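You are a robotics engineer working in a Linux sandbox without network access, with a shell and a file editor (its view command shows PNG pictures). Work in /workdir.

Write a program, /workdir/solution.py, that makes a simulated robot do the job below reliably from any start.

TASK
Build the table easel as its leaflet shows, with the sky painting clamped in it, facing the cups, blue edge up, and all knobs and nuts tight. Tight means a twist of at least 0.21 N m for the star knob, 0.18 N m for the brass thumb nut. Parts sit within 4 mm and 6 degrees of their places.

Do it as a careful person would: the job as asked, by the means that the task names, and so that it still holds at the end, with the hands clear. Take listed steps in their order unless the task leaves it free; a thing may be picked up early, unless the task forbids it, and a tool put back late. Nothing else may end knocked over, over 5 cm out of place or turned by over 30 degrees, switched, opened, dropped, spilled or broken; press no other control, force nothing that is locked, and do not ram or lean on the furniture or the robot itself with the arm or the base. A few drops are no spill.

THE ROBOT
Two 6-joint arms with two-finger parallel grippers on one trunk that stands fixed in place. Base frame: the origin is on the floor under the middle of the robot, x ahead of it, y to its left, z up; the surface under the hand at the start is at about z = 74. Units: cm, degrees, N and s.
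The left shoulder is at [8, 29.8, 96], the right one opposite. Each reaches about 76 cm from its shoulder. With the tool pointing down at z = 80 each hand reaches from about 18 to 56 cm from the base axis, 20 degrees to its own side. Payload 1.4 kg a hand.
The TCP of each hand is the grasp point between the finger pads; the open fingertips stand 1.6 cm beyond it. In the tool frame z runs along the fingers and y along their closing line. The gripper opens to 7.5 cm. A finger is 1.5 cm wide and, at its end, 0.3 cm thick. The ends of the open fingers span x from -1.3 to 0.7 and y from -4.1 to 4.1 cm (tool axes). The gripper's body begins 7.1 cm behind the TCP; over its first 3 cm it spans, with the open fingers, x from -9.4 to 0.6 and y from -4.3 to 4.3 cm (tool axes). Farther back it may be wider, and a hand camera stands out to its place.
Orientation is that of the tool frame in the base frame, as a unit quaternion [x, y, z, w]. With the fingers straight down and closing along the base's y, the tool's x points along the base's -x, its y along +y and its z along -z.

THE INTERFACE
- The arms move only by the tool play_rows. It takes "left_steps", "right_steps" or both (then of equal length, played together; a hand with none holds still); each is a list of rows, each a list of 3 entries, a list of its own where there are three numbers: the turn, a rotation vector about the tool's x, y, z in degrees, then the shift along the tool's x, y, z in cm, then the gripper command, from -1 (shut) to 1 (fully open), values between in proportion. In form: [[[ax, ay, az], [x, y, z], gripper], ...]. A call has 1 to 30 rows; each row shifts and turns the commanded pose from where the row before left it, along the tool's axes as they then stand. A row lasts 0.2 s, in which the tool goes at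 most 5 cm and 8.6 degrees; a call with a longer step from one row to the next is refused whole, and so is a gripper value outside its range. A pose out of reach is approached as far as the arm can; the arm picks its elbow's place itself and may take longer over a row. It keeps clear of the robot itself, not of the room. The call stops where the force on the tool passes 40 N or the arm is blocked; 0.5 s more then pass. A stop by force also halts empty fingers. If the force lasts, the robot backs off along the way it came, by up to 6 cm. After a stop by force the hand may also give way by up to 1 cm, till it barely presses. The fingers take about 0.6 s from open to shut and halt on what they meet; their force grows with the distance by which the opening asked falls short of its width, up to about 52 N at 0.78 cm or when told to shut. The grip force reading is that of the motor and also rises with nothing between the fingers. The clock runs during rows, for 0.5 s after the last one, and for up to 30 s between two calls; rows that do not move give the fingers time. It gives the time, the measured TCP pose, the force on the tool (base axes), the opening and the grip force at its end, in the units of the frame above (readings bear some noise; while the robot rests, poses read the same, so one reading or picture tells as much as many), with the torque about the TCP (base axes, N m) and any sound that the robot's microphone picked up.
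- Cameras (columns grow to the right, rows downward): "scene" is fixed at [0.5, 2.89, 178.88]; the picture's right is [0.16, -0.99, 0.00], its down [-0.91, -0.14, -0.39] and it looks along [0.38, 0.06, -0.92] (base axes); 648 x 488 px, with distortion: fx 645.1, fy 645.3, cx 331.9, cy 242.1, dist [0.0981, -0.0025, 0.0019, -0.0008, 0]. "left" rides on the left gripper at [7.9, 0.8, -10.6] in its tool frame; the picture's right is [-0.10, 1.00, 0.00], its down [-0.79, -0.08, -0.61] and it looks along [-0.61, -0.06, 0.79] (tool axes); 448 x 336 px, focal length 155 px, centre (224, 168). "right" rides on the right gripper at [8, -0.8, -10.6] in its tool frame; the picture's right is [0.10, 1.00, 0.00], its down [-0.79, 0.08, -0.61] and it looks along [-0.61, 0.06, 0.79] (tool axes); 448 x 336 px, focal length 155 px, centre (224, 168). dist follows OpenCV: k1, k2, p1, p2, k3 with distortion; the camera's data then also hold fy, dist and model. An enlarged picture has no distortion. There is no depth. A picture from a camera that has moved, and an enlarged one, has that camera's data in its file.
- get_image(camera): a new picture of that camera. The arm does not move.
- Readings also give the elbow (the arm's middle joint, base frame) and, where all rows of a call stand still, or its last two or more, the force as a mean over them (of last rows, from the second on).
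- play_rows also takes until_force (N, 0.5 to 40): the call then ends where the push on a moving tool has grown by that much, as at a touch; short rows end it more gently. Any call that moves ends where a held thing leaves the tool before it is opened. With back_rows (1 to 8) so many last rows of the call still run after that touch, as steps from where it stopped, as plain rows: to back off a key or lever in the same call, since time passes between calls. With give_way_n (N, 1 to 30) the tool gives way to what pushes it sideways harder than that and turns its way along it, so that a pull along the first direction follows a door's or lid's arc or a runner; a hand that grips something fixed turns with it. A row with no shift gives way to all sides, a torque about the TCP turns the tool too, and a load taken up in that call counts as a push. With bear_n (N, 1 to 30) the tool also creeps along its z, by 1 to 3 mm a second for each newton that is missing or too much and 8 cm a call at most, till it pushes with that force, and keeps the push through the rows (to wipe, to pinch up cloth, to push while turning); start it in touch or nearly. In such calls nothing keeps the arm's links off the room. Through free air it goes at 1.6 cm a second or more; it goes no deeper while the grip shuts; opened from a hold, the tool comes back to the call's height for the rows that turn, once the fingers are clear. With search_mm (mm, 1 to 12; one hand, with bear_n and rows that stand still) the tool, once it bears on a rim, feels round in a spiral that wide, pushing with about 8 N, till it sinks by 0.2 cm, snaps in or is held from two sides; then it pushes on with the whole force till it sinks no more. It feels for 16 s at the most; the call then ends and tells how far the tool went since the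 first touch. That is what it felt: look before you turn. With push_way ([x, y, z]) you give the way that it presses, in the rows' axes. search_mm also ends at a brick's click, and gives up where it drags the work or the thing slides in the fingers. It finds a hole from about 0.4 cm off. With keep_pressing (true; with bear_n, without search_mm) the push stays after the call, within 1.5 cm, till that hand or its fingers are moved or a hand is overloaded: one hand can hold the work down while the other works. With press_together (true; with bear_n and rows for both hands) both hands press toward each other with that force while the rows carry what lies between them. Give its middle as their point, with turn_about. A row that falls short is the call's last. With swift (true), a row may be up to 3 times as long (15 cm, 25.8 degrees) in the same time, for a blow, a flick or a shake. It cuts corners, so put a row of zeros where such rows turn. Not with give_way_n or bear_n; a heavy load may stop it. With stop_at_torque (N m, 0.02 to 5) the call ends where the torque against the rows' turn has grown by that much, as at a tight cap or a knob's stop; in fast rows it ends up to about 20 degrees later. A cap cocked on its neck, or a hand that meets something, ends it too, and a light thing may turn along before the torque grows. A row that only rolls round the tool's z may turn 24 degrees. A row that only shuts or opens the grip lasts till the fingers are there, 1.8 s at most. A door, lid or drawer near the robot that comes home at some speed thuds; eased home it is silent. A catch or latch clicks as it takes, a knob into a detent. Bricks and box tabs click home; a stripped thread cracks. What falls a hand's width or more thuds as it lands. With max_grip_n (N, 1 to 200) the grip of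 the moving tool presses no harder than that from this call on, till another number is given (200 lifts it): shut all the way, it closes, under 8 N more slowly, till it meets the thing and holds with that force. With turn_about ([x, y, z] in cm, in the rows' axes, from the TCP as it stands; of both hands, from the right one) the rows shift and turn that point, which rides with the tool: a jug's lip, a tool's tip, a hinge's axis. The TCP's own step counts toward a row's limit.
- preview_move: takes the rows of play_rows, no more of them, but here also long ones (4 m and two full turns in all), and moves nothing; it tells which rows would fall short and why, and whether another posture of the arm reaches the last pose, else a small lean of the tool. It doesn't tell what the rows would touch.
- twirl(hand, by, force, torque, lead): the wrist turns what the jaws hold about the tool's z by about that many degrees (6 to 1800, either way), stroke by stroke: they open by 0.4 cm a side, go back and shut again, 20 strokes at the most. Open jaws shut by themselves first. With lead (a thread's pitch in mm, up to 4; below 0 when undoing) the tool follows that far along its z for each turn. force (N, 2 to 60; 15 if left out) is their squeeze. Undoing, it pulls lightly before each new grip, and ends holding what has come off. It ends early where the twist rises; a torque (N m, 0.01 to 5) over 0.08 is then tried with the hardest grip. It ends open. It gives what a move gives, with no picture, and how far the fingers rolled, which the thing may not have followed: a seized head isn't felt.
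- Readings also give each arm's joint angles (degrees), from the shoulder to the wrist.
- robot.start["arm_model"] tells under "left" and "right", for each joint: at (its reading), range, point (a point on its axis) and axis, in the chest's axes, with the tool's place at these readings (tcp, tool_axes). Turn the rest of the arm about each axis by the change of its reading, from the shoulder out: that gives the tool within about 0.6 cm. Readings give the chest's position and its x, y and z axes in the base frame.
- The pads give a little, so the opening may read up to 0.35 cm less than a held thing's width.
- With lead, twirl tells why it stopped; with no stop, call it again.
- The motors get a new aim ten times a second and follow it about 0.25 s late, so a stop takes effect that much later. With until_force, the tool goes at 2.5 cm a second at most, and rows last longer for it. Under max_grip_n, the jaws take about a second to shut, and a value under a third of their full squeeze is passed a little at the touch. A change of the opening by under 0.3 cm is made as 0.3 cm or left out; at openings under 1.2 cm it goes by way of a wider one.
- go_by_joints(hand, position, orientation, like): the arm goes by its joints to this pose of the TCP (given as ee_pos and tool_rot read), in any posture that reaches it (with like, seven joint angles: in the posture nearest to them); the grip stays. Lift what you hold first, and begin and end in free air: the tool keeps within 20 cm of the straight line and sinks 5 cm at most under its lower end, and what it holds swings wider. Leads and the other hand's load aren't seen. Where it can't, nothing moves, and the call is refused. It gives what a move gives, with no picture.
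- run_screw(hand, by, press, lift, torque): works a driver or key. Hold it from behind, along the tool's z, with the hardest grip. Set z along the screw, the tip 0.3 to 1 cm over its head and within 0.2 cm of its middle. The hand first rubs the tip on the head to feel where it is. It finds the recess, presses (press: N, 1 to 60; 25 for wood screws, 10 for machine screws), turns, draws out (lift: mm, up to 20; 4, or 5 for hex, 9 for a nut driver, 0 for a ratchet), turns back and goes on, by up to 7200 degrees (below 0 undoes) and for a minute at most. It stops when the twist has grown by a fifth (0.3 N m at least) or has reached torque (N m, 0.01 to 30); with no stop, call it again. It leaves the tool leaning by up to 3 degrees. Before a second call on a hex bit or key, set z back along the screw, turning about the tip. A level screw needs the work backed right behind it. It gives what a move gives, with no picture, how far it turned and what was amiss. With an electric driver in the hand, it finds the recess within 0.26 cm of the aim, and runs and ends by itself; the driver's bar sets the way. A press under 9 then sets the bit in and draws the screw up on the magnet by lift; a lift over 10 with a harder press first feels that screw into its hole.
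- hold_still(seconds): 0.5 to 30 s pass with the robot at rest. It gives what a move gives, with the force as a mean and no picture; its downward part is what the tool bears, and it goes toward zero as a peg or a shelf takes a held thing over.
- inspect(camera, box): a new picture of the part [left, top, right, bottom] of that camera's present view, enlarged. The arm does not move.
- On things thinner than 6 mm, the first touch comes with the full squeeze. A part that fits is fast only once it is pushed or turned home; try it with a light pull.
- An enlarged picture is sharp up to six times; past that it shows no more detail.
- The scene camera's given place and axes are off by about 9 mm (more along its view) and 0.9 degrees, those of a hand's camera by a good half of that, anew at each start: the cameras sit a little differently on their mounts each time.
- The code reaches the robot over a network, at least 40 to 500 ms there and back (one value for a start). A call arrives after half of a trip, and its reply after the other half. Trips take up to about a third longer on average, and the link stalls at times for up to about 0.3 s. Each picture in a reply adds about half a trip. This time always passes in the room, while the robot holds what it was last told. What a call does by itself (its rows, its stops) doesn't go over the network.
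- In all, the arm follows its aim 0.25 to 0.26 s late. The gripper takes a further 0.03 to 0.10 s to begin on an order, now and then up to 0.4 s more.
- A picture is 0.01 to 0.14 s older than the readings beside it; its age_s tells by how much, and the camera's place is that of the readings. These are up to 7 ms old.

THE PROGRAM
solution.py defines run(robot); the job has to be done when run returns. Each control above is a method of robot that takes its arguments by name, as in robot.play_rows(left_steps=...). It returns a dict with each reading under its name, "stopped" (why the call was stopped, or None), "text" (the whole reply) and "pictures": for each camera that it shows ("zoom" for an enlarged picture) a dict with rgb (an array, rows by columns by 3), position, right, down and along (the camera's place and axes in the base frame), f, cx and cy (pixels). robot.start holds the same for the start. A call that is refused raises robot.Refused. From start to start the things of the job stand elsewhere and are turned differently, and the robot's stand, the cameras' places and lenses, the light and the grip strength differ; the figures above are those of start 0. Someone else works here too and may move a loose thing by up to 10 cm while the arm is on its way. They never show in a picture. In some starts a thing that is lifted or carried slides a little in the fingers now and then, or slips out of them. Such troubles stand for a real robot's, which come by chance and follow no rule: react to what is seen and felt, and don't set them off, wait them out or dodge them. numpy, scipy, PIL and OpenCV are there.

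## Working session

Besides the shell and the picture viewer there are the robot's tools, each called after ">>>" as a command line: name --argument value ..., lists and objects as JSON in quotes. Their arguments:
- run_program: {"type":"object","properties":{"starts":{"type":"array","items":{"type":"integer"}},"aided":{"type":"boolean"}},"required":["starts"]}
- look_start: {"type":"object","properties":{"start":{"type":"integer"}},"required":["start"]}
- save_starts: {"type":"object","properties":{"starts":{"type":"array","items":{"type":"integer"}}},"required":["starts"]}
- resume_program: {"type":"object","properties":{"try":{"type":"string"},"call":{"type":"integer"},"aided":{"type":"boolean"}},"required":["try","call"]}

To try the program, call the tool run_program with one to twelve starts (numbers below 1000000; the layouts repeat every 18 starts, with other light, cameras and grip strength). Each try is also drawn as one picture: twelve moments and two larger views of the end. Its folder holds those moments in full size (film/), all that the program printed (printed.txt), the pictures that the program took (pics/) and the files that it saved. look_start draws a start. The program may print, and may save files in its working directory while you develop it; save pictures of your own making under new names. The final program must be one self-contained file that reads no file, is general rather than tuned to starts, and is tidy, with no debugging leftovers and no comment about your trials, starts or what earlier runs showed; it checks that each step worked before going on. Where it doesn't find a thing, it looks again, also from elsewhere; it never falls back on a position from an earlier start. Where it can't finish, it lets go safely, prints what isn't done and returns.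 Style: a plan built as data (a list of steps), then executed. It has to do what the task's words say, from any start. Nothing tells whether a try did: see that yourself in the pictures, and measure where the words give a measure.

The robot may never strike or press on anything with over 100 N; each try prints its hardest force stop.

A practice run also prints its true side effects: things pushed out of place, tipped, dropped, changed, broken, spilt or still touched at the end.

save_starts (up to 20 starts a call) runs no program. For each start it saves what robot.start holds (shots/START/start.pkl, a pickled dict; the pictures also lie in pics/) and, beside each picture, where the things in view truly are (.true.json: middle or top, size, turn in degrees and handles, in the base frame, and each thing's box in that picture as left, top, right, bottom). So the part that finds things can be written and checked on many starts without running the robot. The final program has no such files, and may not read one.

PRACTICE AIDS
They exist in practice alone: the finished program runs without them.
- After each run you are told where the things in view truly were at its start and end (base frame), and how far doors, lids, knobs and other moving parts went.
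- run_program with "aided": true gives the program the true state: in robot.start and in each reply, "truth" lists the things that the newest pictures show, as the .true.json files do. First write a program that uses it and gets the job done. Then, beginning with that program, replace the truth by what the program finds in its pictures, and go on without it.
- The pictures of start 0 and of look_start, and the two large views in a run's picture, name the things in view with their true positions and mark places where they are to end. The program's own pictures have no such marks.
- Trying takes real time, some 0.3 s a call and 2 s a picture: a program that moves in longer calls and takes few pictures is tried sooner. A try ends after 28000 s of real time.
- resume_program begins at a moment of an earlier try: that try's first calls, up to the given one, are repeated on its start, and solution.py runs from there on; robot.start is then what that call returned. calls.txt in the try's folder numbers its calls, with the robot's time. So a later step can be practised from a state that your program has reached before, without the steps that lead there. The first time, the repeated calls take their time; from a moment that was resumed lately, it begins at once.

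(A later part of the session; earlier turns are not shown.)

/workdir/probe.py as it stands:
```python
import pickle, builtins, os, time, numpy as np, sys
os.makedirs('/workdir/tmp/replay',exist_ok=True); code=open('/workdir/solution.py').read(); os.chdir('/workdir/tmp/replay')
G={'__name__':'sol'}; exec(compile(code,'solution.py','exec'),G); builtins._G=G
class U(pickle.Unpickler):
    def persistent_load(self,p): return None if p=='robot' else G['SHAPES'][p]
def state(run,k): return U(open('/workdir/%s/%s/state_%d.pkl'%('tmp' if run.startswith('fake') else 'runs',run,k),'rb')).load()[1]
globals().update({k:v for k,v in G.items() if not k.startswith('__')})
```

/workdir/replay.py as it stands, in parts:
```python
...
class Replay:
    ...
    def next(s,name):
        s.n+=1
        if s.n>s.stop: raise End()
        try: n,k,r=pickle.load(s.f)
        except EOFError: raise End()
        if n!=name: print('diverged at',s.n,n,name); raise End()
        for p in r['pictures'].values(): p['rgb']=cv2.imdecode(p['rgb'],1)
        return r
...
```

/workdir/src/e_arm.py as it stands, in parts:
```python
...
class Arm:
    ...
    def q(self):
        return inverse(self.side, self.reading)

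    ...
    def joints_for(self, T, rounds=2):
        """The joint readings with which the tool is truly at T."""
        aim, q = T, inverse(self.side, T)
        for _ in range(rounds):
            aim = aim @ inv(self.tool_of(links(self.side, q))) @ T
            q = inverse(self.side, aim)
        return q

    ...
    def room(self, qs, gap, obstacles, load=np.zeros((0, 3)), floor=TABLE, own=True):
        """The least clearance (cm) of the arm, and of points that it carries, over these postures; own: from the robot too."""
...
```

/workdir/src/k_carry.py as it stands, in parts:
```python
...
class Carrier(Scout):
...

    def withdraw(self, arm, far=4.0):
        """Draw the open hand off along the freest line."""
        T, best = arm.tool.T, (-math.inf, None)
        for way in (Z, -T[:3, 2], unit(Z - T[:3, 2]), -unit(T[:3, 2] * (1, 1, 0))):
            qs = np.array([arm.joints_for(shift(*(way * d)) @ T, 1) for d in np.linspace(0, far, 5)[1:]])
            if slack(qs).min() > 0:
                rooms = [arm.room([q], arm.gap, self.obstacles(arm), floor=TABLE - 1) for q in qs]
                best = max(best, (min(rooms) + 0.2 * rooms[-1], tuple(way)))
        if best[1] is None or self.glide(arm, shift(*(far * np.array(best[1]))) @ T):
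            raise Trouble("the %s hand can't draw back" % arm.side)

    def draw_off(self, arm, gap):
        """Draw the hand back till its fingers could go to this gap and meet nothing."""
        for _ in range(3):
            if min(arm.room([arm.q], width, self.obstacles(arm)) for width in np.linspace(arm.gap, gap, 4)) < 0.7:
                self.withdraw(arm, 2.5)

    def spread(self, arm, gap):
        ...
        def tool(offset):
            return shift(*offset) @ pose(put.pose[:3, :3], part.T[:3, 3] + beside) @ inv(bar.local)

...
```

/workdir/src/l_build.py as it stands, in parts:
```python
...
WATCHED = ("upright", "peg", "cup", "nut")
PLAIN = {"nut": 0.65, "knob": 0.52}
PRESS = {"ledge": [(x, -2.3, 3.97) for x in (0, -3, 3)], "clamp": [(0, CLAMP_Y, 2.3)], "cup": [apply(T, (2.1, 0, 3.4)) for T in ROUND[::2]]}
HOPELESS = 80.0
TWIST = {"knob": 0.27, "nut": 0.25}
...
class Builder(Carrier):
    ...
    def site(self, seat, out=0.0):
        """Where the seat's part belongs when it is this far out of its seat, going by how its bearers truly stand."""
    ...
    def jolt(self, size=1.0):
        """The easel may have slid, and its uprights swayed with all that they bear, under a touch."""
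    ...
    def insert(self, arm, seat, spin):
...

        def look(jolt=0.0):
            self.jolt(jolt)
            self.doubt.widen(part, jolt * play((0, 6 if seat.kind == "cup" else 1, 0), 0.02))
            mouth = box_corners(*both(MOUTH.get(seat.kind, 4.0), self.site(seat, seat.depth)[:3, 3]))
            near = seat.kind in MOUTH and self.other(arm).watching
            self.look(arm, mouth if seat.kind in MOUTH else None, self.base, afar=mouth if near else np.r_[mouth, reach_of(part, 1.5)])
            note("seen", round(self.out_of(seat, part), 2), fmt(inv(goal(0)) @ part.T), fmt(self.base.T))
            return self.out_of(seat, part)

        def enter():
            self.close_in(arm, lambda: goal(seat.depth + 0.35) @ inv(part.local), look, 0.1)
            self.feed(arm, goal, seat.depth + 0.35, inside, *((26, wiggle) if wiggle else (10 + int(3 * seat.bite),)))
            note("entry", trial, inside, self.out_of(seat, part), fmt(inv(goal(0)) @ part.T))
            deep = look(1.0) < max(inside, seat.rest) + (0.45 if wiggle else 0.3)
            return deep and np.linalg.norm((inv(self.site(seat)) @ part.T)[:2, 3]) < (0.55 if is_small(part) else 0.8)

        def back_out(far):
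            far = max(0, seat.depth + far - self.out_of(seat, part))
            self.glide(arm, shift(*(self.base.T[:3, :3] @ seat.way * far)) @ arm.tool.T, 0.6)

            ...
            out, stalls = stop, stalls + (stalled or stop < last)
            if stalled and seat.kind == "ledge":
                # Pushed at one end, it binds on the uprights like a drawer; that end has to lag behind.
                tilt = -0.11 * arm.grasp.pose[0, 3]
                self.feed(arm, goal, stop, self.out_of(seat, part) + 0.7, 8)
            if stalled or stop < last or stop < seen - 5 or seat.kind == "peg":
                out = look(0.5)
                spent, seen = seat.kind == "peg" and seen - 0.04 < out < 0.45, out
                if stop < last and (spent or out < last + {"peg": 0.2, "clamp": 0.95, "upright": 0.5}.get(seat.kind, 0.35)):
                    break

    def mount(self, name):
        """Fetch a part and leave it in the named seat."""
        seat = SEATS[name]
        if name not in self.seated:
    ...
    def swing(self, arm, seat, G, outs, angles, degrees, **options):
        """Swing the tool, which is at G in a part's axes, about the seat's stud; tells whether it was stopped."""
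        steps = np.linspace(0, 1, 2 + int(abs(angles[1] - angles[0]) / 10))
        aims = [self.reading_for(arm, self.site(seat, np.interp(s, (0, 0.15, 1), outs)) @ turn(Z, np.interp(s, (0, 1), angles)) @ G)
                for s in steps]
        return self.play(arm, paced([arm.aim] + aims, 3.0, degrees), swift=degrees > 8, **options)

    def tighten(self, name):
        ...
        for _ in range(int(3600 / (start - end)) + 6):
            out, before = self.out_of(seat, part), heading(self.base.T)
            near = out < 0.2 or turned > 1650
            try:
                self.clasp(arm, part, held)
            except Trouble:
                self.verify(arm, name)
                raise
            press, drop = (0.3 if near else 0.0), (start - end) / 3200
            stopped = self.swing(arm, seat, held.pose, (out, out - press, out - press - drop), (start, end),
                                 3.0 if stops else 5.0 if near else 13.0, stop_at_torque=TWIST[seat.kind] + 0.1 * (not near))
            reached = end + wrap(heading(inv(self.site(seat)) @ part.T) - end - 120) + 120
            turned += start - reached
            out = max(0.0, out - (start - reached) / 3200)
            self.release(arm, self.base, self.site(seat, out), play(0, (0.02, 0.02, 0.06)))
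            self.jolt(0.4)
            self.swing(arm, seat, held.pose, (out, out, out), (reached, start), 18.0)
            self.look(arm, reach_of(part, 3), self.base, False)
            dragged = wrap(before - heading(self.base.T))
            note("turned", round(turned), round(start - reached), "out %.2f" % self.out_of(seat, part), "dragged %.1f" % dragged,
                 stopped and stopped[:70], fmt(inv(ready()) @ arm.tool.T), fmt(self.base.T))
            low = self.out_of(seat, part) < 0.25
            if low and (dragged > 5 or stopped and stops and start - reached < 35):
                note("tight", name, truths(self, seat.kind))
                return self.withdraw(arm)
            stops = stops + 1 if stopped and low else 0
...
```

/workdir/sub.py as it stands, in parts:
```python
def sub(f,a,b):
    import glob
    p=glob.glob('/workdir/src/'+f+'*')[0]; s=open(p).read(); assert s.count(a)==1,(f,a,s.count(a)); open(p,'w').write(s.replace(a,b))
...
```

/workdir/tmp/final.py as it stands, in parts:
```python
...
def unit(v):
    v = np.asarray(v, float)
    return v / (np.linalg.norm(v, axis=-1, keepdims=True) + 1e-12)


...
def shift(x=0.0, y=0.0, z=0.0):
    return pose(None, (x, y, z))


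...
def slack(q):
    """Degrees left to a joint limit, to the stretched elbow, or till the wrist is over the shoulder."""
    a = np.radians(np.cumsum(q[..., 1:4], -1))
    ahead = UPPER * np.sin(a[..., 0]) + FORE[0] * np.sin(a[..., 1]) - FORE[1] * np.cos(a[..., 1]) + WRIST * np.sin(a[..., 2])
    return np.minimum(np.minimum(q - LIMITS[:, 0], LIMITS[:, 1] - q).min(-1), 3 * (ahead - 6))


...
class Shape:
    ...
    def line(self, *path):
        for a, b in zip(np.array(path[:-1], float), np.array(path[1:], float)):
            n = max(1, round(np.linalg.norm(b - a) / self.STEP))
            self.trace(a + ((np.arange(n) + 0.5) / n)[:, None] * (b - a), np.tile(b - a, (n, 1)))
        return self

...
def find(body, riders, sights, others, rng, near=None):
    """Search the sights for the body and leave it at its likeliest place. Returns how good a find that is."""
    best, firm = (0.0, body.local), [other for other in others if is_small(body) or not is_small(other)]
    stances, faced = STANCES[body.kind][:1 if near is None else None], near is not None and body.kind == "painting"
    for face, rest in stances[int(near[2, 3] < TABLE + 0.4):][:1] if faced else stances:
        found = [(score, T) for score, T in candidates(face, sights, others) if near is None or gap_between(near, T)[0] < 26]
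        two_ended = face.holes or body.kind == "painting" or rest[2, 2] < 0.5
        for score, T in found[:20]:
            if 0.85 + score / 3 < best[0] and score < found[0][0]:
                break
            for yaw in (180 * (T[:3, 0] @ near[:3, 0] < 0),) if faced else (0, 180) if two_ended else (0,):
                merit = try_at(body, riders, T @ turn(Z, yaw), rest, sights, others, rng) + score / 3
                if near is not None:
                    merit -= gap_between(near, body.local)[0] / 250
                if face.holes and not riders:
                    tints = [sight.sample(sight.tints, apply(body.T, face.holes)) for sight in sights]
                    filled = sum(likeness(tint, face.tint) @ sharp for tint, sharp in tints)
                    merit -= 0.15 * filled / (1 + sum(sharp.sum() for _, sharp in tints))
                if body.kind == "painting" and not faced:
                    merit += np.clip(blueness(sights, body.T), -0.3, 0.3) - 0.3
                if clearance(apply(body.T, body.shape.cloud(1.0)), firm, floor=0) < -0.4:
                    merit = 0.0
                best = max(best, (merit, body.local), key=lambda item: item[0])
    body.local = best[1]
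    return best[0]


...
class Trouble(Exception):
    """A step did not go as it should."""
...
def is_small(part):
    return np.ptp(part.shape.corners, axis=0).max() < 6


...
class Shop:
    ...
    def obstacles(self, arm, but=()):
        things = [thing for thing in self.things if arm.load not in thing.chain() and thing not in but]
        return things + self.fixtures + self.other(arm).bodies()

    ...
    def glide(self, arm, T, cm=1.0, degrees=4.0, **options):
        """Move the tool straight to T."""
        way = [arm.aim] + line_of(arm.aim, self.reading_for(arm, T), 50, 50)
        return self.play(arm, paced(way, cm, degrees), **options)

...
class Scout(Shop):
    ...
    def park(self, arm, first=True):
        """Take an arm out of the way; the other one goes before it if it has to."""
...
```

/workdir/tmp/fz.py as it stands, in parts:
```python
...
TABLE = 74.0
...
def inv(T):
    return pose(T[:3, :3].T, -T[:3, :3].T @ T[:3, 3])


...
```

```bash
cd /workdir && for d in runs/050_start2*; do echo $d $(grep -a "STEP" $d/log.txt | tail -1 | cut -c1-90) $(stat -c %y $d/log.txt | cut -c12-19); done; grep -a -n "STEP 20" runs/050_start248/log.txt; awk '/STEP 20/{f=1} f' runs/050_start248/log.txt | grep -a "entry\|seen\|choose\|TROUBLE\|down\|lifted\|watch\|seated" | cut -c1-200 | head -60
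```

```text
runs/050_start242 506 #260 STEP 5 tighten right knob cpu 96 real 708 01:20:15
runs/050_start243 2459 #1172 STEP 24 stand_clear cpu 339 real 3431 01:47:56
runs/050_start244 2577 #1309 STEP 24 stand_clear cpu 341 real 3499 01:49:35
runs/050_start245 2527 #1295 STEP 24 stand_clear cpu 390 real 3491 01:49:33
runs/050_start246 2688 #1224 STEP 24 stand_clear cpu 438 real 3761 01:53:23
runs/050_start247 62 #24 STEP 1 mount foot beam cpu 49 real 187 01:02:19
runs/050_start248 1851 #924 STEP 20 mount right nut cpu 295 real 2448 01:44:58
runs/050_start249 2778 #1245 STEP 24 stand_clear cpu 359 real 3795 01:54:01
1192:1851 #924 STEP 20 mount right nut cpu 295 real 2448
1851 #924 choose nut 0.9 right 1
1888 #942 lifted [-0.02  0.01  0.11] [-0.2 -0.9  0. ]
1894 #943 watch 1.0 [ 39.51  17.9  111.43] [ 17.  129.1  -7.9] [-15.42  17.13   9.69]
1899 #948 seen 3.11 [0.24 0.45 3.11] [-0.4 -1.   0.7] [36.25  5.97 74.  ] [  0.    0.  -50.8]
1906 #952 seen 2.64 [-0.15 -0.04  2.64] [-0.1 -0.3 -0.2] [36.25  5.95 74.  ] [  0.    0.  -50.7]
1910 #956 seen 1.67 [0.01 0.   1.67] [ 0.  -0.1  0. ] [36.26  5.93 74.  ] [  0.    0.  -50.7]
1915 #957 entry [ 0.02 -0.22] 0.5999999999999985 1.219951773548189 [0.44 0.   1.22] [-0.  -1.6 -0. ]
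1915 #960 seen 1.31 [0.13 0.07 1.31] [ 0.  -1.8 -0.7] [36.34  5.92 74.  ] [  0.   0. -50.]
1927 #967 seen 1.36 [-0.02 -0.05  1.36] [-0.1  0.4  0.4] [36.3   5.86 74.  ] [  0.    0.  -50.1]
1937 #973 seen 1.72 [0.05 0.04 1.72] [0.2 0.  0.2] [36.26  5.82 74.  ] [  0.    0.  -50.2]
1941 #974 entry [ 0.03 -0.42] 0.5999999999999985 1.19147293515843 [ 0.76 -0.05  1.19] [ 0.  -2.3 -0.3]
1941 #977 seen 1.3 [ 0.78 -0.06  1.3 ] [ 0.1 -2.3 -0.2] [36.21  5.72 74.  ] [  0.    0.  -50.3]
1948 #982 seen 1.62 [-0.04  0.01  1.62] [-0.1  0.2 -0. ] [36.19  5.71 74.  ] [  0.    0.  -50.3]
1952 #983 entry [ 0.02 -0.22] 0.5999999999999985 1.2502954444783398 [0.76 0.05 1.25] [ 0.1 -2.2  0.1]
1952 #986 seen 1.33 [ 0.51 -0.04  1.33] [ 0.1 -2.2 -0.2] [36.12  5.71 74.  ] [  0.   0. -50.]
1961 #992 seen 1.57 [0.09 0.11 1.57] [-0.1  0.4  0.2] [36.13  5.69 74.  ] [  0.    0.  -50.1]
1970 #998 seen 1.76 [ 0.04 -0.03  1.76] [-0.  0. -0.] [36.16  5.7  74.  ] [  0.    0.  -50.1]
1975 #999 entry [ 0.12 -0.27] 0.5999999999999985 1.2456798871268546 [0.65 0.04 1.25] [ 0.1 -2.1 -0. ]
1975 #1002 seen 1.32 [ 0.47 -0.02  1.32] [ 0.1 -2.2 -0.3] [36.15  5.69 74.  ] [  0.    0.  -49.9]
1982 #1007 seen 1.63 [0.16 0.08 1.63] [ 0.  -0.2  0.2] [36.08  5.65 74.  ] [  0.    0.  -50.1]
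1991 #1013 seen 1.94 [0.07 0.07 1.94] [-0.1 -0.3  0.1] [36.07  5.65 74.  ] [  0.    0.  -50.2]
2004 #1017 entry [-0.08 -0.29] 0.5999999999999985 1.244665673048317 [0.69 0.03 1.24] [-0.  -2.4 -0.1]
2004 #1020 seen 1.33 [ 0.52 -0.01  1.33] [-0.  -2.5 -0.2] [36.15  5.67 74.  ] [  0.    0.  -50.2]
2011 #1025 seen 1.76 [0.13 0.09 1.76] [-0.1 -0.1  0.4] [36.11  5.65 74.  ] [  0.    0.  -50.2]
2014 #1029 seen 1.62 [0.07 0.05 1.62] [0.2 0.1 0. ] [36.1   5.63 74.  ] [  0.    0.  -50.2]
2019 #1030 entry [ 0.   -0.02] 0.5999999999999985 1.3035081442540672 [ 0.75 -0.07  1.3 ] [ 0.1 -2.4 -0.1]
2019 #1033 seen 1.36 [ 0.61 -0.12  1.36] [ 0.1 -2.4 -0.3] [36.08  5.6  74.  ] [  0.    0.  -50.1]
2028 #1039 seen 1.57 [0.16 0.04 1.57] [0.2 0.2 0.1] [36.09  5.61 74.  ] [  0.    0.  -50.2]
2035 #1044 seen 1.69 [ 0.   -0.06  1.69] [ 0.  -0.1  0.1] [36.09  5.61 74.  ] [  0.    0.  -50.2]
2039 #1045 entry [ 0.14 -0.49] 0.5999999999999985 0.8213025142613191 [0.22 0.01 0.82] [ 0.1 -0.8  0. ]
2039 #1048 seen 0.8 [ 0.05 -0.02  0.8 ] [ 0.1 -0.9 -0. ] [36.12  5.63 74.  ] [  0.    0.  -50.2]
2044 #1049 down 0.4 [ 0.01 -0.03  0.75] [-0.  -0.9 -0.2]
2044 #1052 seen 0.76 [-0.66 -0.19  0.76] [-0.  -1.  -0.5] [36.31  5.77 74.  ] [  0.    0.  -49.8]
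2049 #1057 seated right nut [-0.01  0.49  0.76] [ 0.  0. 90.] 0.35564853556485354 0.35564853556485354 []
2049 #1057 watch 0.9 [ 43.45  17.88 110.7 ] [ 33.9 126.4 -15.8] [-10.46  20.54   9.69]
2053 #1062 seated right nut [-0.09  0.25  0.69] [1.5 0.2 0.1] 0.4628099173553719 0.44360902255639095 []
2053 #1062 TROUBLE mount the nut is not where it was 
2068 #1072 choose nut 2.3 right 2
2098 #1085 lifted [ 0.12 -0.    0.18] [-0.3  1.6  0. ]
2105 #1086 watch 0.91 [ 43.38  17.93 111.42] [ 33.9 126.4 -15.8] [-10.46  20.54   9.69]
2110 #1091 seen 2.49 [-0.07  0.22  2.49] [-0.  -0.1  0.6] [36.09  5.6  74.  ] [  0.    0.  -50.5]
2121 #1097 seen 1.65 [-0.05 -0.14  1.65] [ 0.   0.  -0.1] [36.07  5.62 74.  ] [  0.    0.  -50.5]
2130 #1103 seen 1.54 [0.   0.02 1.54] [ 0.1  0.2 -0.2] [36.08  5.63 74.  ] [  0.    0.  -50.5]
2138 #1105 entry [ 0.02 -0.22] 0.5999999999999985 1.3407003322718651 [ 0.63 -0.18  1.34] [ 0.1 -2.2 -0.2]
2138 #1108 seen 1.43 [ 0.3  -0.1   1.43] [ 0.  -1.6 -0.3] [36.09  5.66 74.  ] [  0.    0.  -50.3]
2149 #1115 seen 1.61 [ 0.17 -0.08  1.61] [0.1 0.2 0. ] [36.08  5.68 74.  ] [  0.    0.  -50.4]
2156 #1120 seen 1.71 [ 0.09 -0.08  1.71] [ 0.   0.3 -0. ] [36.06  5.67 74.  ] [  0.    0.  -50.4]
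2163 #1122 entry [ 0.03 -0.42] 0.5999999999999985 1.3212270959237884 [ 0.61 -0.13  1.32] [ 0.  -2.3 -0.1]
2163 #1125 seen 1.38 [0.37 0.04 1.38] [ 0.1 -1.5 -0.1] [36.02  5.68 74.  ] [  0.    0.  -50.3]
2176 #1134 seated right nut [-0.25  0.25  1.51] [ 0.1 -0.  90. ] 0.42528735632183906 0.42528735632183906 []
2176 #1134 watch 1.17 [ 50.18  15.49 110.7 ] [ 66.7 115.6 -31.1] [ 1.21 23.01  9.69]
2181 #1139 seated right nut [0.01 0.02 0.6 ] [-0.  0.  0.] 0.15648854961832062 0.15648854961832062 []
2181 #1139 TROUBLE mount the nut is not where it was 
2278 #1181 TROUBLE mount the nut is nowhere to be seen 
2278 #1181 TROUBLE mount no hand can bring the nut to its seat 
2278 #1181 TROUBLE mount no hand can bring the nut to its seat 
2337 #1199 TROUBLE mount no hand can bring the nut to its seat 
2337 #1199 TROUBLE mount no hand can bring the nut to its seat 
2337 #1199 TROUBLE mount no hand can bring the nut to its seat 
```

```bash
cd /workdir && for d in runs/048_start* runs/050_start2*; do [ -f $d/log.txt ] && awk -v d=$d '/STEP 18/{f=1} /STEP 22/{f=0} f && /choose nut/{printf "\n%s %s %s %s: ", d, $6, $7, $8} f && / entry /{sub(/.*entry /,""); printf "%s | ", substr($0,1,75)}' $d/log.txt; done | sed 's/  */ /g' | cut -c1-700
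```

```text
runs/050_start243 left 1 : [ 0.01 -0.22] 0.5999999999999985 0.6172518962176952 [0.27 0.06 0.62] [ 0.2 | 
runs/050_start243 right 1 : [ 0.21 -0.07] 0.5999999999999985 0.71082408386971 [ 0.1 -0.03 0.71] [-0.2 | 
runs/050_start244 left 1 : [-0.19 -0.11] 0.5999999999999985 0.6812916093379044 [0.07 0.11 0.68] [ 0.1 | 
runs/050_start244 left 2 : [-0.2 -0.09] 0.5999999999999985 1.2760376048446318 [ 0.49 -0.05 1.28] [ 0 | [-0.38 -0.17] 0.5999999999999985 0.7323046428409725 [0.05 0.03 0.73] [ 0. | 
runs/050_start245 left 1 : [-0.21 -0.08] 0.5999999999999985 1.121979830844822 [0.49 0.02 1.12] [ 0.4 - | [-0.39 -0.15] 0.5999999999999985 1.0839809632789326 [0.45 0.12 1.08] [ 0.2 | [-0.21 -0.08] 0.5999999999999985 0.6573644961450924 [0.04 0.01 0.66] [-0.2 | 
runs/050_start245 left 2 : [-0.21 -0.07] 0.5999999999999985 1.181534770936878 [ 0.44 -0.03 1.18] [ 0. | [-0.4 -0.13] 0.5999999999999985 0.6505848041273623 [0.05 0.04 0.65] [ 0.1 | 
runs/050_start246 left 1 : [-0.19 -0.11] 0.5999999999999985 0.6394409117861244 [0.09 0.03 0.64] [ 0.1 | 
runs/050_start246 left 2 : [-0.2 -0.09] 0.5999999999999985 0.6496719318939626 [0.07 0.07 0.65] [ 0.2 | 
runs/050_start248 left 1 : [-0.21 -0.07] 0.5999999999999985 0.626958464786938 [0.05 0.04 0.63] [ 0.3 - | 
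runs/050_start248 right 1 : [ 0.02 -0.22] 0.5999999999999985 1.219951773548189 [0.44 0. 1.22] [-0. - | [ 0.03 -0.42] 0.5999999999999985 1.19147293515843 [ 0.76 -0.05 1.19] [ 0. | [ 0.02 -0.22] 0.5999999999999985 1.2502954444783398 [0.76 0.05 1.25] [ 0.1 | [ 0.12 -0.27] 0.5999999999999985 1.2456798871268546 [0.65 0.04 1.25] [ 0.1 | [-0.08 -0.29] 0.5999999999999985 1.244665673048317 [0.69 0.03 1.24] [-0. - | [ 0. -0.02] 0.5999999999999985 1.3035081442540672 [ 0.75 -0.07 1.3 ] [ 0 | [ 0.14 -0.49] 0.5999999999999985 0.8213025142613191 [0.22 0.01 0.82] [ 0.1 | 
runs/050_start248 right 2 : [ 0.02 -0.22] 0.5999999999999985 1.3407003322718651 [ 0.63 -0.18 1.34] [ 0 | [ 0.03 -0.42] 0.5999999999999985 1.3212270959237884 [ 0.61 -0.13 1.32] [ 0 | 
runs/050_start249 left 1 : [-0.15 -0.16] 0.5999999999999985 0.6432005060839856 [-0.02 0.07 0.64] [-0 | 
runs/050_start249 left 2 : [-0.17 -0.14] 0.5999999999999985 1.2970861201368677 [0.59 0.07 1.3 ] [ 0.1 | [-0.33 -0.26] 0.5999999999999985 0.8424416595392898 [-0.12 -0.03 0.84] [ 0 | 
```

```bash
cd /workdir && for d in runs/04[3-8]_start* runs/050_start2*; do [ -f $d/log.txt ] && awk -v d=$d '/ choose /{k=$4} / seen /{s=$0} / seated .*(nut|knob)/ && s!="" {sub(/.*seen /,"",s); printf "%s %s | ", k, substr(s,1,28); s=""} END{print ""}' $d/log.txt; done | sed 's/  */ /g' | grep -v '^$' | cut -c1-260; for n in 043 044 045 046 047 048; do echo $n $(ls -d runs/${n}_start* | wc -l) $(for d in runs/${n}_start*; do grep -a "STEP" $d/log.txt | tail -1 | awk '{print $2, $4, $NF}'; done); done; grep -n "def room" -A22 src/e_arm.py
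```

```text
knob 0.71 [0.31 0.05 0.71] [0.1 0 | knob 0.72 [ 0.45 -0.02 0.72] [ 0 | nut 0.76 [0.01 0.04 0.76] [-0.1 | nut 0.79 [ 0.01 -0.01 0.79] [-0 | 
knob 0.72 [ 0.03 -0. 0.72] [-0 | knob 0.71 [ 0.35 -0.04 0.71] [-0 | 
knob 0.81 [-0.04 -0. 0.81] [0. | knob 0.64 [ 0.34 -0.06 0.64] [0. | nut 0.69 [ 0.16 -0.01 0.69] [-0 | nut 0.81 [-0.26 0. 0.81] [-0 | 
knob 0.74 [-0.01 0. 0.74] [ 0 | knob 0.68 [0.04 0.03 0.68] [ 0. | nut 0.72 [0.13 0.03 0.72] [ 0.2 | nut 0.63 [ 0.3 -0.1 0.63] [-0 | 
knob 0.73 [ 0.14 -0.01 0.73] [-0 | knob 0.73 [0.02 0.1 0.73] [ 0.2 | 
knob 0.73 [0.01 0.01 0.73] [0.3 0 | knob 0.76 [ 0.03 -0.06 0.76] [-0 | nut 0.75 [0.15 0. 0.75] [ 0.2 | nut 0.77 [0.09 0. 0.77] [-0.2 | 
knob 0.72 [0.33 0.02 0.72] [-0.1 | knob 0.74 [0.38 0.01 0.74] [-0.3 | nut 0.69 [0.19 0. 0.69] [ 0.1 | nut 0.77 [-0.16 -0.03 0.77] [-0 | 
knob 0.73 [ 0.31 -0.08 0.73] [ 0 | knob 0.71 [0.06 0. 0.71] [ 0.1 | nut 0.85 [-0.11 0.01 0.85] [ 0 | nut 0.72 [ 0.35 -0.03 0.72] [ 0 | 
knob 0.76 [0.07 0.02 0.76] [-0. | knob 0.79 [0.25 0.01 0.79] [-0.1 | 
knob 0.63 [0.09 0.02 0.63] [ 0.1 | knob 0.61 [0.13 0.04 0.61] [ 0.3 | nut 0.7 [0.13 0.01 0.7 ] [ 0.2 - | nut 0.66 [ 0.17 -0.02 0.66] [-0 | 
knob 0.66 [0.07 0.01 0.66] [ 0.2 | knob 0.75 [ 0.2 -0.01 0.75] [-0 | nut 0.77 [ 0.17 -0.01 0.77] [-0 | nut 0.63 [0.07 0.02 0.63] [ 0. | 
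knob 0.68 [ 0.11 -0.03 0.68] [-0 | knob 0.7 [ 0.11 -0.03 0.7 ] [0.2 | nut 0.69 [0.11 0.01 0.69] [-0.4 | nut 0.73 [ 0.09 -0.01 0.73] [-0 | 
knob 0.79 [-0.02 0. 0.79] [-0 | knob 0.73 [ 0.05 -0.04 0.73] [ 0 | nut 0.71 [0.18 0.01 0.71] [ 0.3 | nut 0.69 [0.28 0.01 0.69] [ 0.1 | 
knob 0.69 [0.18 0.01 0.69] [-0.4 | knob 0.73 [-0. -0.03 0.73] [ 0 | nut 0.7 [0.14 0.03 0.7 ] [-0. - | nut 0.72 [ 0.05 -0.01 0.72] [-0 | 
knob 0.72 [ 0.02 -0.01 0.72] [ 0 | knob 0.76 [ 0.06 -0.05 0.76] [-0 | nut 0.64 [0.21 0.02 0.64] [-0. | nut 0.87 [ 0.06 -0.01 0.87] [ 0 | 
knob 0.77 [0.43 0.02 0.77] [ 0.1 | knob 0.86 [0.57 0.01 0.86] [ 0.2 | nut 0.67 [ 0.01 -0. 0.67] [ 0 | nut 0.69 [0.17 0.01 0.69] [ 0.1 | 
knob 0.79 [-0.03 0.04 0.79] [ 0 | knob 0.76 [0.31 0.01 0.76] [-0.2 | nut 0.72 [0.09 0.06 0.72] [ 0. | nut 0.64 [ 0.26 -0.07 0.64] [-0 | 
knob 0.8 [ 0.11 -0.01 0.8 ] [ 0. | knob 0.78 [ 0.31 -0.05 0.78] [-0 | nut 0.71 [0.13 0. 0.71] [-0. | nut 0.68 [-0.11 0.1 0.68] [0. | 
knob 0.72 [0.35 0.04 0.72] [0.1 0 | knob 0.72 [0.4 0. 0.72] [-0.2 | nut 0.72 [0.01 0.02 0.72] [-0. | nut 0.76 [ 0.41 -0.03 0.76] [-0 | 
knob 0.75 [ 0.01 -0.02 0.75] [-0 | knob 0.82 [-0.07 -0.02 0.82] [ 0 | nut 0.71 [0.19 0. 0.71] [ 0.2 | nut 0.73 [0.12 0.07 0.73] [-0.1 | 
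knob 0.52 [ 0.17 -0.04 0.52] [-0 | knob 0.75 [ 0.02 -0.03 0.75] [0. | nut 0.72 [0.15 0.03 0.72] [ 0.1 | nut 0.71 [0.13 0.08 0.71] [ 0. | 
knob 0.75 [0.02 0.01 0.75] [-0. | knob 0.66 [0.2 0.04 0.66] [ 0.3 | nut 0.72 [0.05 0. 0.72] [ 0.1 | nut 0.75 [ 0.05 -0.02 0.75] [-0 | 
knob 0.78 [-0.04 -0.01 0.78] [-0 | knob 0.74 [ 0.02 -0.04 0.74] [-0 | nut 0.71 [ 0.18 -0. 0.71] [ 0 | nut 0.65 [-0.08 -0.06 0.65] [-0 | 
knob 0.71 [0.11 0.07 0.71] [ 0.4 | 
knob 0.77 [0.08 0. 0.77] [ 0.5 | knob 0.79 [ 0.24 -0.01 0.79] [-0 | nut 0.64 [0.2 0.05 0.64] [-0. | nut 0.65 [0.06 0.04 0.65] [-0.1 | 
knob 0.77 [-0.03 0.01 0.77] [-0 | knob 0.81 [-0.04 -0. 0.81] [-0 | 
knob 0.65 [ 0.05 -0. 0.65] [-0 | knob 0.57 [0.11 0.02 0.57] [0. 0 | nut 0.66 [ 0.24 -0.01 0.66] [-0 | nut 0.63 [0.21 0.03 0.63] [-0. | 
knob 0.91 [0.21 0.05 0.91] [-0.3 | knob 0.8 [0.03 0.02 0.8 ] [-0. | nut 0.79 [ 0.21 -0.01 0.79] [ 0 | nut 0.87 [-0.45 0.03 0.87] [-0 | 
knob 0.67 [0.01 0. 0.67] [ 0.2 | knob 0.86 [ 0.04 -0. 0.86] [-0 | nut 0.65 [0.4 0.08 0.65] [ 0.3 | nut 0.77 [-0.13 0.02 0.77] [ 0 | 
knob 0.72 [0.04 0. 0.72] [-0.4 | knob 0.81 [-0.06 -0.02 0.81] [0. | nut 0.81 [-0.3 0. 0.81] [-0 | nut 0.74 [-0.04 0.02 0.74] [ 0 | 
knob 0.81 [-0.02 0.02 0.81] [ 0 | knob 0.77 [ 0.1 -0.1 0.77] [-0 | 
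knob 0.71 [ 0.01 -0.02 0.71] [-0 | knob 0.77 [-0. 0.01 0.77] [0. | nut 0.6 [ 0.36 -0. 0.6 ] [ 0. | nut 0.7 [ 0.18 -0.04 0.7 ] [-0. | 
knob 0.79 [ 0.01 -0.01 0.79] [-0 | knob 0.74 [0.03 0.09 0.74] [ 0.2 | nut 0.66 [0.25 0.03 0.66] [ 0.1 | nut 0.79 [-0.33 -0. 0.79] [ 0 | 
knob 0.83 [-0.08 0.03 0.83] [0. | knob 0.76 [-0. -0.03 0.76] [-0 | nut 0.62 [0.26 0.01 0.62] [-0. | nut 0.64 [0.22 0.04 0.64] [ 0. | 
knob 0.79 [-0. -0. 0.79] [-0 | knob 0.75 [-0.01 0.15 0.75] [ 0 | nut 0.66 [0.27 0.01 0.66] [ 0.1 | nut 0.64 [0.26 0.02 0.64] [ 0.2 | 
knob 0.78 [-0.02 -0. 0.78] [0. | knob 0.69 [0.23 0. 0.69] [0.1 0 | nut 0.65 [0.25 0.04 0.65] [ 0.3 | nut 0.76 [-0.66 -0.19 0.76] [-0 | nut 1.38 [0.37 0.04 1.38] [ 0.1 | 
knob 0.73 [0.35 0.04 0.73] [ 0. | knob 0.76 [0.31 0. 0.76] [-0.1 | nut 0.75 [0.13 0.05 0.75] [-0.2 | nut 0.82 [-0.37 0.02 0.82] [ 0 | 
043 8 #1275 24 3114 #594 13 1747 #1250 24 3105 #30 1 271 #1309 24 2842 #570 14 1388 #1197 22 2920 #1370 24 3007
044 1
045 8 #1280 24 2738 #443 7 1063 #1276 24 2441 #1242 24 2516 #1314 24 2633 #1363 24 2587 #1187 24 2490 #1271 24 2580
046 8 #1200 24 3215 #1641 24 4033 #1391 21 3574 #1166 24 3314 #1280 24 3394 #1218 23 3129 #1125 24 2779 #1346 24 3261
047 8 #223 4 627 #1369 24 3473 #807 13 2058 #28 1 193 #1231 24 3305 #1387 24 3956 #1347 24 3240 #1325 24 3550
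048 1 #28 1 52
81:    def room(self, qs, gap, obstacles, load=np.zeros((0, 3)), floor=TABLE, own=True):
82-        """The least clearance (cm) of the arm, and of points that it carries, over these postures; own: from the robot too."""
83-        points, pad = self.outline(gap)
84-        pad = np.r_[pad, np.zeros(len(load)), np.full(sum(map(len, LIMB_CLOUDS.values())), 0.5)]
85-        clouds, least = [], 9.0
86-        for q in qs:
87-            F = links(self.side, q)
88-            hand = apply(self.tool_of(F), np.vstack([points, load]))
89-            clouds += [hand] + [apply(F[i], cloud) for i, cloud in LIMB_CLOUDS.items()]
90-            if own and hand[:, 0].min() < FRONT + 5:
91-                least = min(least, STAND.distance(apply(F[6], points)).min() - 0.55)
92-            for i in range(3 * own):
93-                least = min(least, 2 * LIMBS[i].distance(apply(inv(F[i]) @ F[6], np.vstack([self.hand_cloud, load])[::3])).min() - 0.4)
94-        return min(least, clearance(np.vstack(clouds), obstacles, np.tile(pad, len(qs)), floor))
95-
96-
97-def distances(P, obstacles):
98-    """How far each point keeps from the obstacles; from 3.5 cm on, all is one."""
99-    d = np.full(len(P), 3.5)
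100-    low, high = P.min(0) - 3.5, P.max(0) + 3.5
101-    for body in obstacles:
102-        lo, hi = body.bounds()
103-        if np.all(lo < high) and np.all(hi > low):
```

```bash
cd /workdir && for d in runs/0[34]*_start* runs/050_start2*; do [ -f $d/log.txt ] && awk -v d=$d '/ choose /{k=$4} / shift /{k="shift-" $4} / STEP /{st=$4} /left the tool/{printf "%s step %s %s %s z=%s\n", d, st, k, $2, $9}' $d/log.txt; done | cut -c1-120; ls runs | wc -l; ls -d runs/*/log.txt | wc -l; grep -a -n "left the tool" -B12 -A3 runs/050_start247/log.txt | cut -c1-200 | head -40
```

```text
runs/034_start54 step 1 beam #57 z=F
runs/038_start79 step 2 shift-painting #91 z=F
runs/038_start79 step 2 shift-painting #109 z=F
runs/039_start94 step 13 peg #591 z=F
runs/039_start96 step 7 shift-base #405 z=F
runs/041_start131 step 10 upright #425 z=F
runs/041_start133 step 20 nut #1058 z=]
runs/046_start200 step 14 ledge #583 z=F
runs/046_start200 step 18 nut #772 z=]
runs/046_start201 step 4 shift-painting #239 z=80.35]
runs/046_start209 step 11 upright #494 z=]
runs/047_start222 step 1 beam #51 z=F
runs/047_start222 step 9 shift-peg #424 z=F
runs/047_start222 step 11 upright #708 z=]
runs/047_start222 step 13 shift-clamp #977 z=89.91]
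runs/050_start242 step 5 knob #360 z=F
runs/050_start247 step 1 beam #37 z=F
runs/050_start248 step 20 nut #1129 z=104.68]
151
125
86- 101 #27   play r 2  [25.56  5.38 81.71] F [-0.3, 0.9, 0.6] M [-0.03, 0.03, -0.02] gap 4.99 
87- 101 #28   study 46 base 0.94/275 beam 1.00/198 ledge 1.00/8 upright 0.90/115 upright 0.78/85 peg 0.84/31 robot 1.00/47 robot 0.93/46
88- 104 #29   play r 13  [25.41  5.72 80.03] F [1.3, 1.9, -0.9] M [-0.03, 0.03, -0.01] gap 4.99 
89- 107 #30   play r 10  [25.59  5.38 79.82] F [-0.6, -0.1, -1.1] M [-0.03, 0.02, -0.02] gap 4.99 
90- 110 #31   play r 10  [25.58  5.53 80.15] F [0.2, 0.0, 0.8] M [0.04, -0.02, 0.02] gap 4.99 
91- 110 #32   study 47 base 0.93/278 beam 1.00/205 upright 0.95/110 upright 0.75/77 peg 0.84/32 robot 0.98/47 robot 0.91/46
92- 110 #32 align [-0.01 -0.09 -0.13] [ 0.1 -0.2 -0.1]
93- 114 #33   play r 16  [25.46  5.65 77.47] F [1.1, 1.4, 0.0] M [0.02, -0.03, 0.01] gap 4.99 
94- 116 #34   play r 1 {'max_grip_n': 200} [25.47  5.66 77.46] F [0.3, 0.1, -0.3] M [-0.16, 0.04, 0.02] gap 3.96 
95- 118 #35   play r 7  [25.41  5.45 81.61] F [2.6, 3.6, -4.4] M [0.03, 0.01, -0.02] gap 3.96 
96- 118 #36   study 48 base 0.93/271 beam 1.00/187 ledge 0.82/11 upright 0.91/116 upright 0.91/64 peg 0.81/31
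97- 118 #36 lifted [-0.07  0.   -0.03] [-0.1  0.2 -0. ]
98: 120 #37   play r 21  [26.1   6.41 91.48] F [0.1, 0.1, -1.5] M [0.05, -0.03, 0.02] gap 0.0 stopped in row 6 (right hand): the held thing left the tool; the commanded pose is now the measured one
99- 120 #37 TROUBLE mount the beam is not where it was 
100- 120 #39   study 49 base 0.93/203 beam 0.40/148 ledge 0.74/76 upright 0.87/151 upright 0.94/112 peg 0.82/22
101- 127 #40   play r 30  [  7.75 -61.36 107.76] F [-0.2, -3.2, 2.3] M [-0.02, 0.01, 0.03] gap 0.0 
```

```bash
cd /workdir && for d in runs/050_start24[3-9]; do echo $d; awk '/ STEP /{st=$4} /TROUBLE/{$1="";$3=""; printf "  s%s%s\n", st, substr($0,1,90)}' $d/log.txt | head -12; done; for d in runs/049_start*; do echo $d; grep -a "Try\|Stopped\|built" $d/printed.txt | cut -c1-130 | head -9; done
```

```text
runs/050_start243
runs/050_start244
runs/050_start245
runs/050_start246
  s7 #387  face_easel the clamp is not where it was
  s11 #496  mount the upright is not where it was
runs/050_start247
  s1 #37  mount the beam is not where it was
  s1 #72  mount the beam is not where it was
  s1 #106  mount the beam is not where it was
  s1 #140  mount the beam is not where it was
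  s1 #174  mount the beam is not where it was
  s1 #208  mount the beam is not where it was
  s1 #242  mount the beam is not where it was
  s1 #276  mount the beam is not where it was
runs/050_start248
  s11 #397  mount the left hand can't draw back
  s11 #397  mount the left hand can't draw back
  s11 #461  mount the left hand can't draw back
  s12 #461  mount the left hand can't draw back
  s12 #461  mount the left hand can't draw back
  s17 #732  mount the rail is not where it was
  s20 #1062  mount the nut is not where it was
  s20 #1139  mount the nut is not where it was
  s20 #1181  mount the nut is nowhere to be seen
  s20 #1181  mount no hand can bring the nut to its seat
  s20 #1181  mount no hand can bring the nut to its seat
  s20 #1199  mount no hand can bring the nut to its seat
runs/050_start249
runs/049_start234
Try 1 at 'mount ledge' was broken off: no hand can bring the ledge to its seat.
Try 2 at 'mount ledge' was broken off: no hand can bring the ledge to its seat.
Try 3 at 'mount ledge' was broken off: no hand can bring the ledge to its seat.
Try 4 at 'mount ledge' was broken off: no hand can bring the ledge to its seat.
Try 5 at 'mount ledge' was broken off: no hand can bring the ledge to its seat.
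Try 6 at 'mount ledge' was broken off: no hand can bring the ledge to its seat.
Try 7 at 'mount ledge' was broken off: no hand can bring the ledge to its seat.
Try 8 at 'mount ledge' was broken off: no hand can bring the ledge to its seat.
Stopped, because no hand can bring the ledge to its seat. Not done: mount ledge; mount painting; mount top clamp; mount head rail;
runs/049_start235
The easel is built.
runs/049_start236
The easel is built.
runs/049_start237
Try 1 at 'mount left knob' was broken off: the knob is not where it was.
Try 1 at 'tighten right knob' was broken off: the base is not where it was.
Try 1 at 'mount left cup' was broken off: the cup does not go in.
The easel is built.
runs/049_start238
Try 1 at 'mount right peg' was broken off: the peg does not sit in its place.
Try 2 at 'mount right peg' was broken off: the peg does not sit in its place.
Try 3 at 'mount right peg' was broken off: the peg does not sit in its place.
Try 4 at 'mount right peg' was broken off: the peg does not sit in its place.
Try 5 at 'mount right peg' was broken off: the peg does not sit in its place.
Try 6 at 'mount right peg' was broken off: the peg does not sit in its place.
Try 7 at 'mount right peg' was broken off: the peg does not sit in its place.
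Try 8 at 'mount right peg' was broken off: the peg does not sit in its place.
Stopped, because the peg does not sit in its place. Not done: mount right peg; mount left peg; mount ledge; mount painting; mount 
runs/049_start239
Try 1 at 'face_easel' was broken off: the painting is not where it was.
Try 1 at 'mount ledge' was broken off: no hand can bring the ledge to its seat.
Try 2 at 'mount ledge' was broken off: no hand can bring the ledge to its seat.
Try 3 at 'mount ledge' was broken off: no hand can bring the ledge to its seat.
Try 4 at 'mount ledge' was broken off: no hand can bring the ledge to its seat.
Try 5 at 'mount ledge' was broken off: no hand can bring the ledge to its seat.
Try 6 at 'mount ledge' was broken off: no hand can bring the ledge to its seat.
Try 7 at 'mount ledge' was broken off: no hand can bring the ledge to its seat.
Try 8 at 'mount ledge' was broken off: no hand can bring the ledge to its seat.
runs/049_start240
Try 1 at 'mount right upright' was broken off: the upright is not where it was.
Try 1 at 'mount left peg' was broken off: there is no free way for the right arm.
Try 1 at 'mount left cup' was broken off: the cup is not where it was.
The easel is built.
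runs/049_start241
The easel is built.
```

```bash
cd /workdir && grep -a -n "#39[3-9] \|#45[6-9] \|#46[0-3] " runs/050_start248/log.txt | cut -c1-210 | head -40; cat > t80.py <<'E'
from probe import *
for k in (11,12):
    w=state('050_start248',k)
    for arm in w.arms:
        print(k, arm.side, arm.q.round(0), arm.gap, [round(arm.room([arm.q], g, w.obstacles(arm), own=o),2) for o in (True,False) for g in (arm.gap,2.6)], slack(arm.q))
E
python t80.py
```

```text
562: 849 #393   play l 7  [39.69  2.2  90.86] F [1.5, -1.2, 0.8] M [0.01, -0.01, 0.01] gap 2.62 
563: 849 #395   study 147 base 0.75/208 beam 0.91/261 ledge 0.66/275 upright 0.87/339 upright 0.83/150 painting 0.96/83 knob 0.60/102 knob 0.68/111 nut 0.85/87 peg 0.70/47 peg 0.69/59 nut 0.49/45 robot 0.93/71 
564: 849 #395 seated right upright [-0.02  0.01  0.02] [-0.1 -0.2 -0.8] 0.8746355685131195 0.5862068965517241 []
565: 849 #396 hole (np.float64(0.8823529411764706), 17)
566: 849 #396 STEP 11 mount left upright cpu 200 real 1221
567: 849 #396 choose upright 4.7 left 0
568: 852 #397   play l 5  [39.71  2.22 93.24] F [0.6, 1.8, -0.9] M [-0.05, 0.02, 0.01] gap 2.62 
569: 852 #397 TROUBLE mount the left hand can't draw back 
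570: 852 #397 choose upright 4.8 left 1
571: 852 #397 TROUBLE mount the left hand can't draw back 
572: 859 #398   play l 30  [ 39.8   45.37 105.63] F [1.5, 0.4, 0.7] M [0.04, -0.03, 0.06] gap 2.62 
573: 863 #399   play l 15  [  5.37  61.66 108.1 ] F [-0.6, -1.1, -2.1] M [0.09, 0.0, 0.03] gap 2.62 
628: 971 #456   play l 7  [34.78 11.16 93.34] F [-0.1, -3.5, 0.2] M [-0.02, 0.01, 0.02] gap 2.62 
629: 971 #458   study 164 base 0.85/118 beam 0.89/165 ledge 0.80/230 upright 0.89/455 upright 0.92/373 knob 0.65/26 knob 0.76/99 peg 0.78/50 peg 0.73/71 nut 0.69/48 robot 0.96/68 robot 1.00/48
630: 971 #458   study 165 upright 0.93/377
631: 971 #458 seek upright 0.5217391304347826 0.6956521739130435
632: 971 #458 seated left upright [-0.04 -0.01  0.12] [-0.1 -0.3  0.9] 0.9343832020997376 0.6956521739130435 []
633: 971 #459 hole (np.float64(0.0), 0)
634: 971 #459 touch upright left [ 35.39  12.51 103.99] [ 38.2 142.7 -11.3] [[-0.0, -0.0, -0.2]]
635: 974 #460   play l 5  [33.77 10.33 95.57] F [-0.1, 3.7, -0.1] M [-0.01, -0.02, -0.05] gap 2.62 
636: 976 #461   play l 5  [33.75 10.33 97.97] F [0.3, -0.4, -1.9] M [-0.08, 0.0, 0.02] gap 2.62 
637: 976 #461 TROUBLE mount the left hand can't draw back 
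638: 976 #461 STEP 12 mount right peg cpu 212 real 1356
639: 976 #461 choose peg 5.5 left 1
640: 976 #461 TROUBLE mount the left hand can't draw back 
641: 976 #461 choose peg 5.5 left 7
642: 976 #461 TROUBLE mount the left hand can't draw back 
643: 988 #462   play l 30  [ 26.01  46.1  121.58] F [0.8, 0.1, -2.1] M [0.01, -0.07, 0.04] gap 2.62 
644: 991 #463   play l 13  [  5.49  61.42 108.56] F [-1.1, -3.1, -3.8] M [-0.01, -0.02, -0.02] gap 2.62 
11 left [-58.  47.  72.  82.  69. 114.] 2.62 [0.4, 0.39, 0.4, 0.39] 4.282583139513264
11 right [ 6. 43. 62. 52. 47. 57.] 3.73 [2.98, 2.98, 2.98, 2.98] 36.35976396050829
12 left [-60.  22.  97.  86.  70. 118.] 2.62 [0.23, 0.22, 0.23, 0.22] 0.3578353163365193
12 right [17. 29. 87. 32. 42. 44.] 3.73 [2.98, 2.98, 2.98, 2.98] 45.88433563313425
```

```bash
cd /workdir && cat sub.py && cat > p81.py <<'E'
from sub import *
sub('k_carry', '''    def withdraw(self, arm, far=4.0):
        """Draw the open hand off along the freest line."""
        T, best = arm.tool.T, (-math.inf, None)
        for way in (Z, -T[:3, 2], unit(Z - T[:3, 2]), -unit(T[:3, 2] * (1, 1, 0))):
            qs = np.array([arm.joints_for(shift(*(way * d)) @ T, 1) for d in np.linspace(0, far, 5)[1:]])
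            if slack(qs).min() > 0:
                rooms = [arm.room([q], arm.gap, self.obstacles(arm), floor=TABLE - 1) for q in qs]
                best = max(best, (min(rooms) + 0.2 * rooms[-1], tuple(way)))
        if best[1] is None or self.glide(arm, shift(*(far * np.array(best[1]))) @ T):
            raise Trouble("the %s hand can't draw back" % arm.side)

    def draw_off(self, arm, gap):
        """Draw the hand back till its fingers could go to this gap and meet nothing."""
        for _ in range(3):
            if min(arm.room([arm.q], width, self.obstacles(arm)) for width in np.linspace(arm.gap, gap, 4)) < 0.7:
                self.withdraw(arm, 2.5)
''', '''    def retreat(self, arm, far):
        """Where the freest line takes the open hand that far off, if the arm can follow any."""
        T, best = arm.tool.T, (-math.inf, None)
        for way in (Z, -T[:3, 2], unit(Z - T[:3, 2]), -unit(T[:3, 2] * (1, 1, 0))):
            qs = np.array([arm.joints_for(shift(*(way * d)) @ T, 1) for d in np.linspace(0, far, 5)[1:]])
            if slack(qs).min() > 0:
                rooms = [arm.room([q], arm.gap, self.obstacles(arm), floor=TABLE - 1) for q in qs]
                best = max(best, (min(rooms) + 0.2 * rooms[-1], shift(*(far * way)) @ T), key=lambda item: item[0])
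        return best[1]

    def withdraw(self, arm, far=4.0):
        T = next((T for T in (self.retreat(arm, share * far) for share in (1, 0.6)) if T is not None), None)
        if T is None or self.glide(arm, T):
            raise Trouble("the %s hand can't draw back" % arm.side)

    def draw_off(self, arm, gap):
        """Draw the hand back till its fingers could go to this gap and meet nothing."""
        for _ in range(3):
            if min(arm.room([arm.q], width, self.obstacles(arm), own=False) for width in np.linspace(arm.gap, gap, 4)) < 0.7:
                if self.retreat(arm, 2.5) is None:
                    return self.park(arm)
                self.withdraw(arm, 2.5)
''')
sub('g_find', '''    best, firm = (0.0, body.local), [other for other in others if is_small(body) or not is_small(other)]
''', '''    best, firm = (0.0, body.local), [other for other in others if is_small(body) or not is_small(other) and len(riders) < 2]
''')
sub('l_build', '''                if stop < last and (spent or out < last + {"peg": 0.2, "clamp": 0.95, "upright": 0.5}.get(seat.kind, 0.35)):
                    break
''', '''                if stop < last and (spent or out < last + {"peg": 0.2, "clamp": 0.95, "upright": 0.5}.get(seat.kind, 0.35)):
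                    break
        if aside() > BESIDE.get(seat.kind, math.inf):
            back_out(1.5)
            raise Trouble("the %s has come down beside its stud" % part.kind)
''')
sub('l_build', '''            return deep and np.linalg.norm((inv(self.site(seat)) @ part.T)[:2, 3]) < (0.55 if is_small(part) else 0.8)
''', '''            return deep and aside() < (0.55 if is_small(part) else 0.8)
''')
sub('l_build', '''        def look(jolt=0.0):
            self.jolt(jolt)
''', '''        def aside():
            return np.linalg.norm((inv(self.site(seat)) @ part.T)[:2, 3])

        def look(jolt=0.0):
            self.jolt(jolt)
''')
sub('l_build', '''PLAIN = {"nut": 0.65, "knob": 0.52}
''', '''PLAIN = {"nut": 0.65, "knob": 0.52}
BESIDE = {"nut": 0.52, "knob": 0.75}
''')
sub('l_build', '''            press, drop = (0.3 if near else 0.0), (start - end) / 3200
            stopped = self.swing(arm, seat, held.pose, (out, out - press, out - press - drop), (start, end),
                                 3.0 if stops else 5.0 if near else 13.0, stop_at_torque=TWIST[seat.kind] + 0.1 * (not near))
''', '''            # A stroke has to fit into one call, since each call reckons the twist from its own beginning.
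            press, pace = (0.3 if near else 0.0), (3.0 if stops else 5.0 if near else 13.0)
            span = min(start - end, 27 * pace)
            stopped = self.swing(arm, seat, held.pose, (out, out - press, out - press - span / 3200), (start, start - span), pace,
                                 stop_at_torque=TWIST[seat.kind] + 0.1 * (not near))
''')
sub('l_build', '''            self.swing(arm, seat, held.pose, (out, out, out), (reached, start), 18.0)
''', '''            if near:
                self.glide(arm, shift(z=2 * press) @ arm.tool.T)
            self.swing(arm, seat, held.pose, (out + 1.5 * press,) * 3, (reached, start), 18.0)
''')
E
python p81.py && grep -n "def joints_for" -A14 src/e_arm.py
```

```text
def sub(f,a,b):
    import glob
    p=glob.glob('/workdir/src/'+f+'*')[0]; s=open(p).read(); assert s.count(a)==1,(f,a,s.count(a)); open(p,'w').write(s.replace(a,b))
def cut(f,a,b,new):
    """replace from the start of a up to (not including) b"""
    import glob
    p=glob.glob('/workdir/src/'+f+'*')[0]; s=open(p).read(); assert s.count(a)==1,(f,a,s.count(a)); i=s.index(a); j=s.index(b,i+1) if b else len(s); open(p,'w').write(s[:i]+new+s[j:])
68:    def joints_for(self, T, rounds=2):
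69-        """The joint readings with which the tool is truly at T."""
70-        aim, q = T, inverse(self.side, T)
71-        for _ in range(rounds):
72-            aim = aim @ inv(self.tool_of(links(self.side, q))) @ T
73-            q = inverse(self.side, aim)
74-        return q
75-
76-    def outline(self, gap):
77-        """Points on the hand in the tool's axes, and the room that each of them wants."""
78-        fingers = np.vstack([FINGER_CLOUDS[way] + (0, way * gap / 2, 0) for way in (-1, 1)])
79-        return np.vstack([fingers, self.hand_cloud]), np.r_[0.06 * (1.55 - fingers[:, 2]), np.full(len(self.hand_cloud), 0.5)]
80-
81-    def room(self, qs, gap, obstacles, load=np.zeros((0, 3)), floor=TABLE, own=True):
82-        """The least clearance (cm) of the arm, and of points that it carries, over these postures; own: from the robot too."""
```

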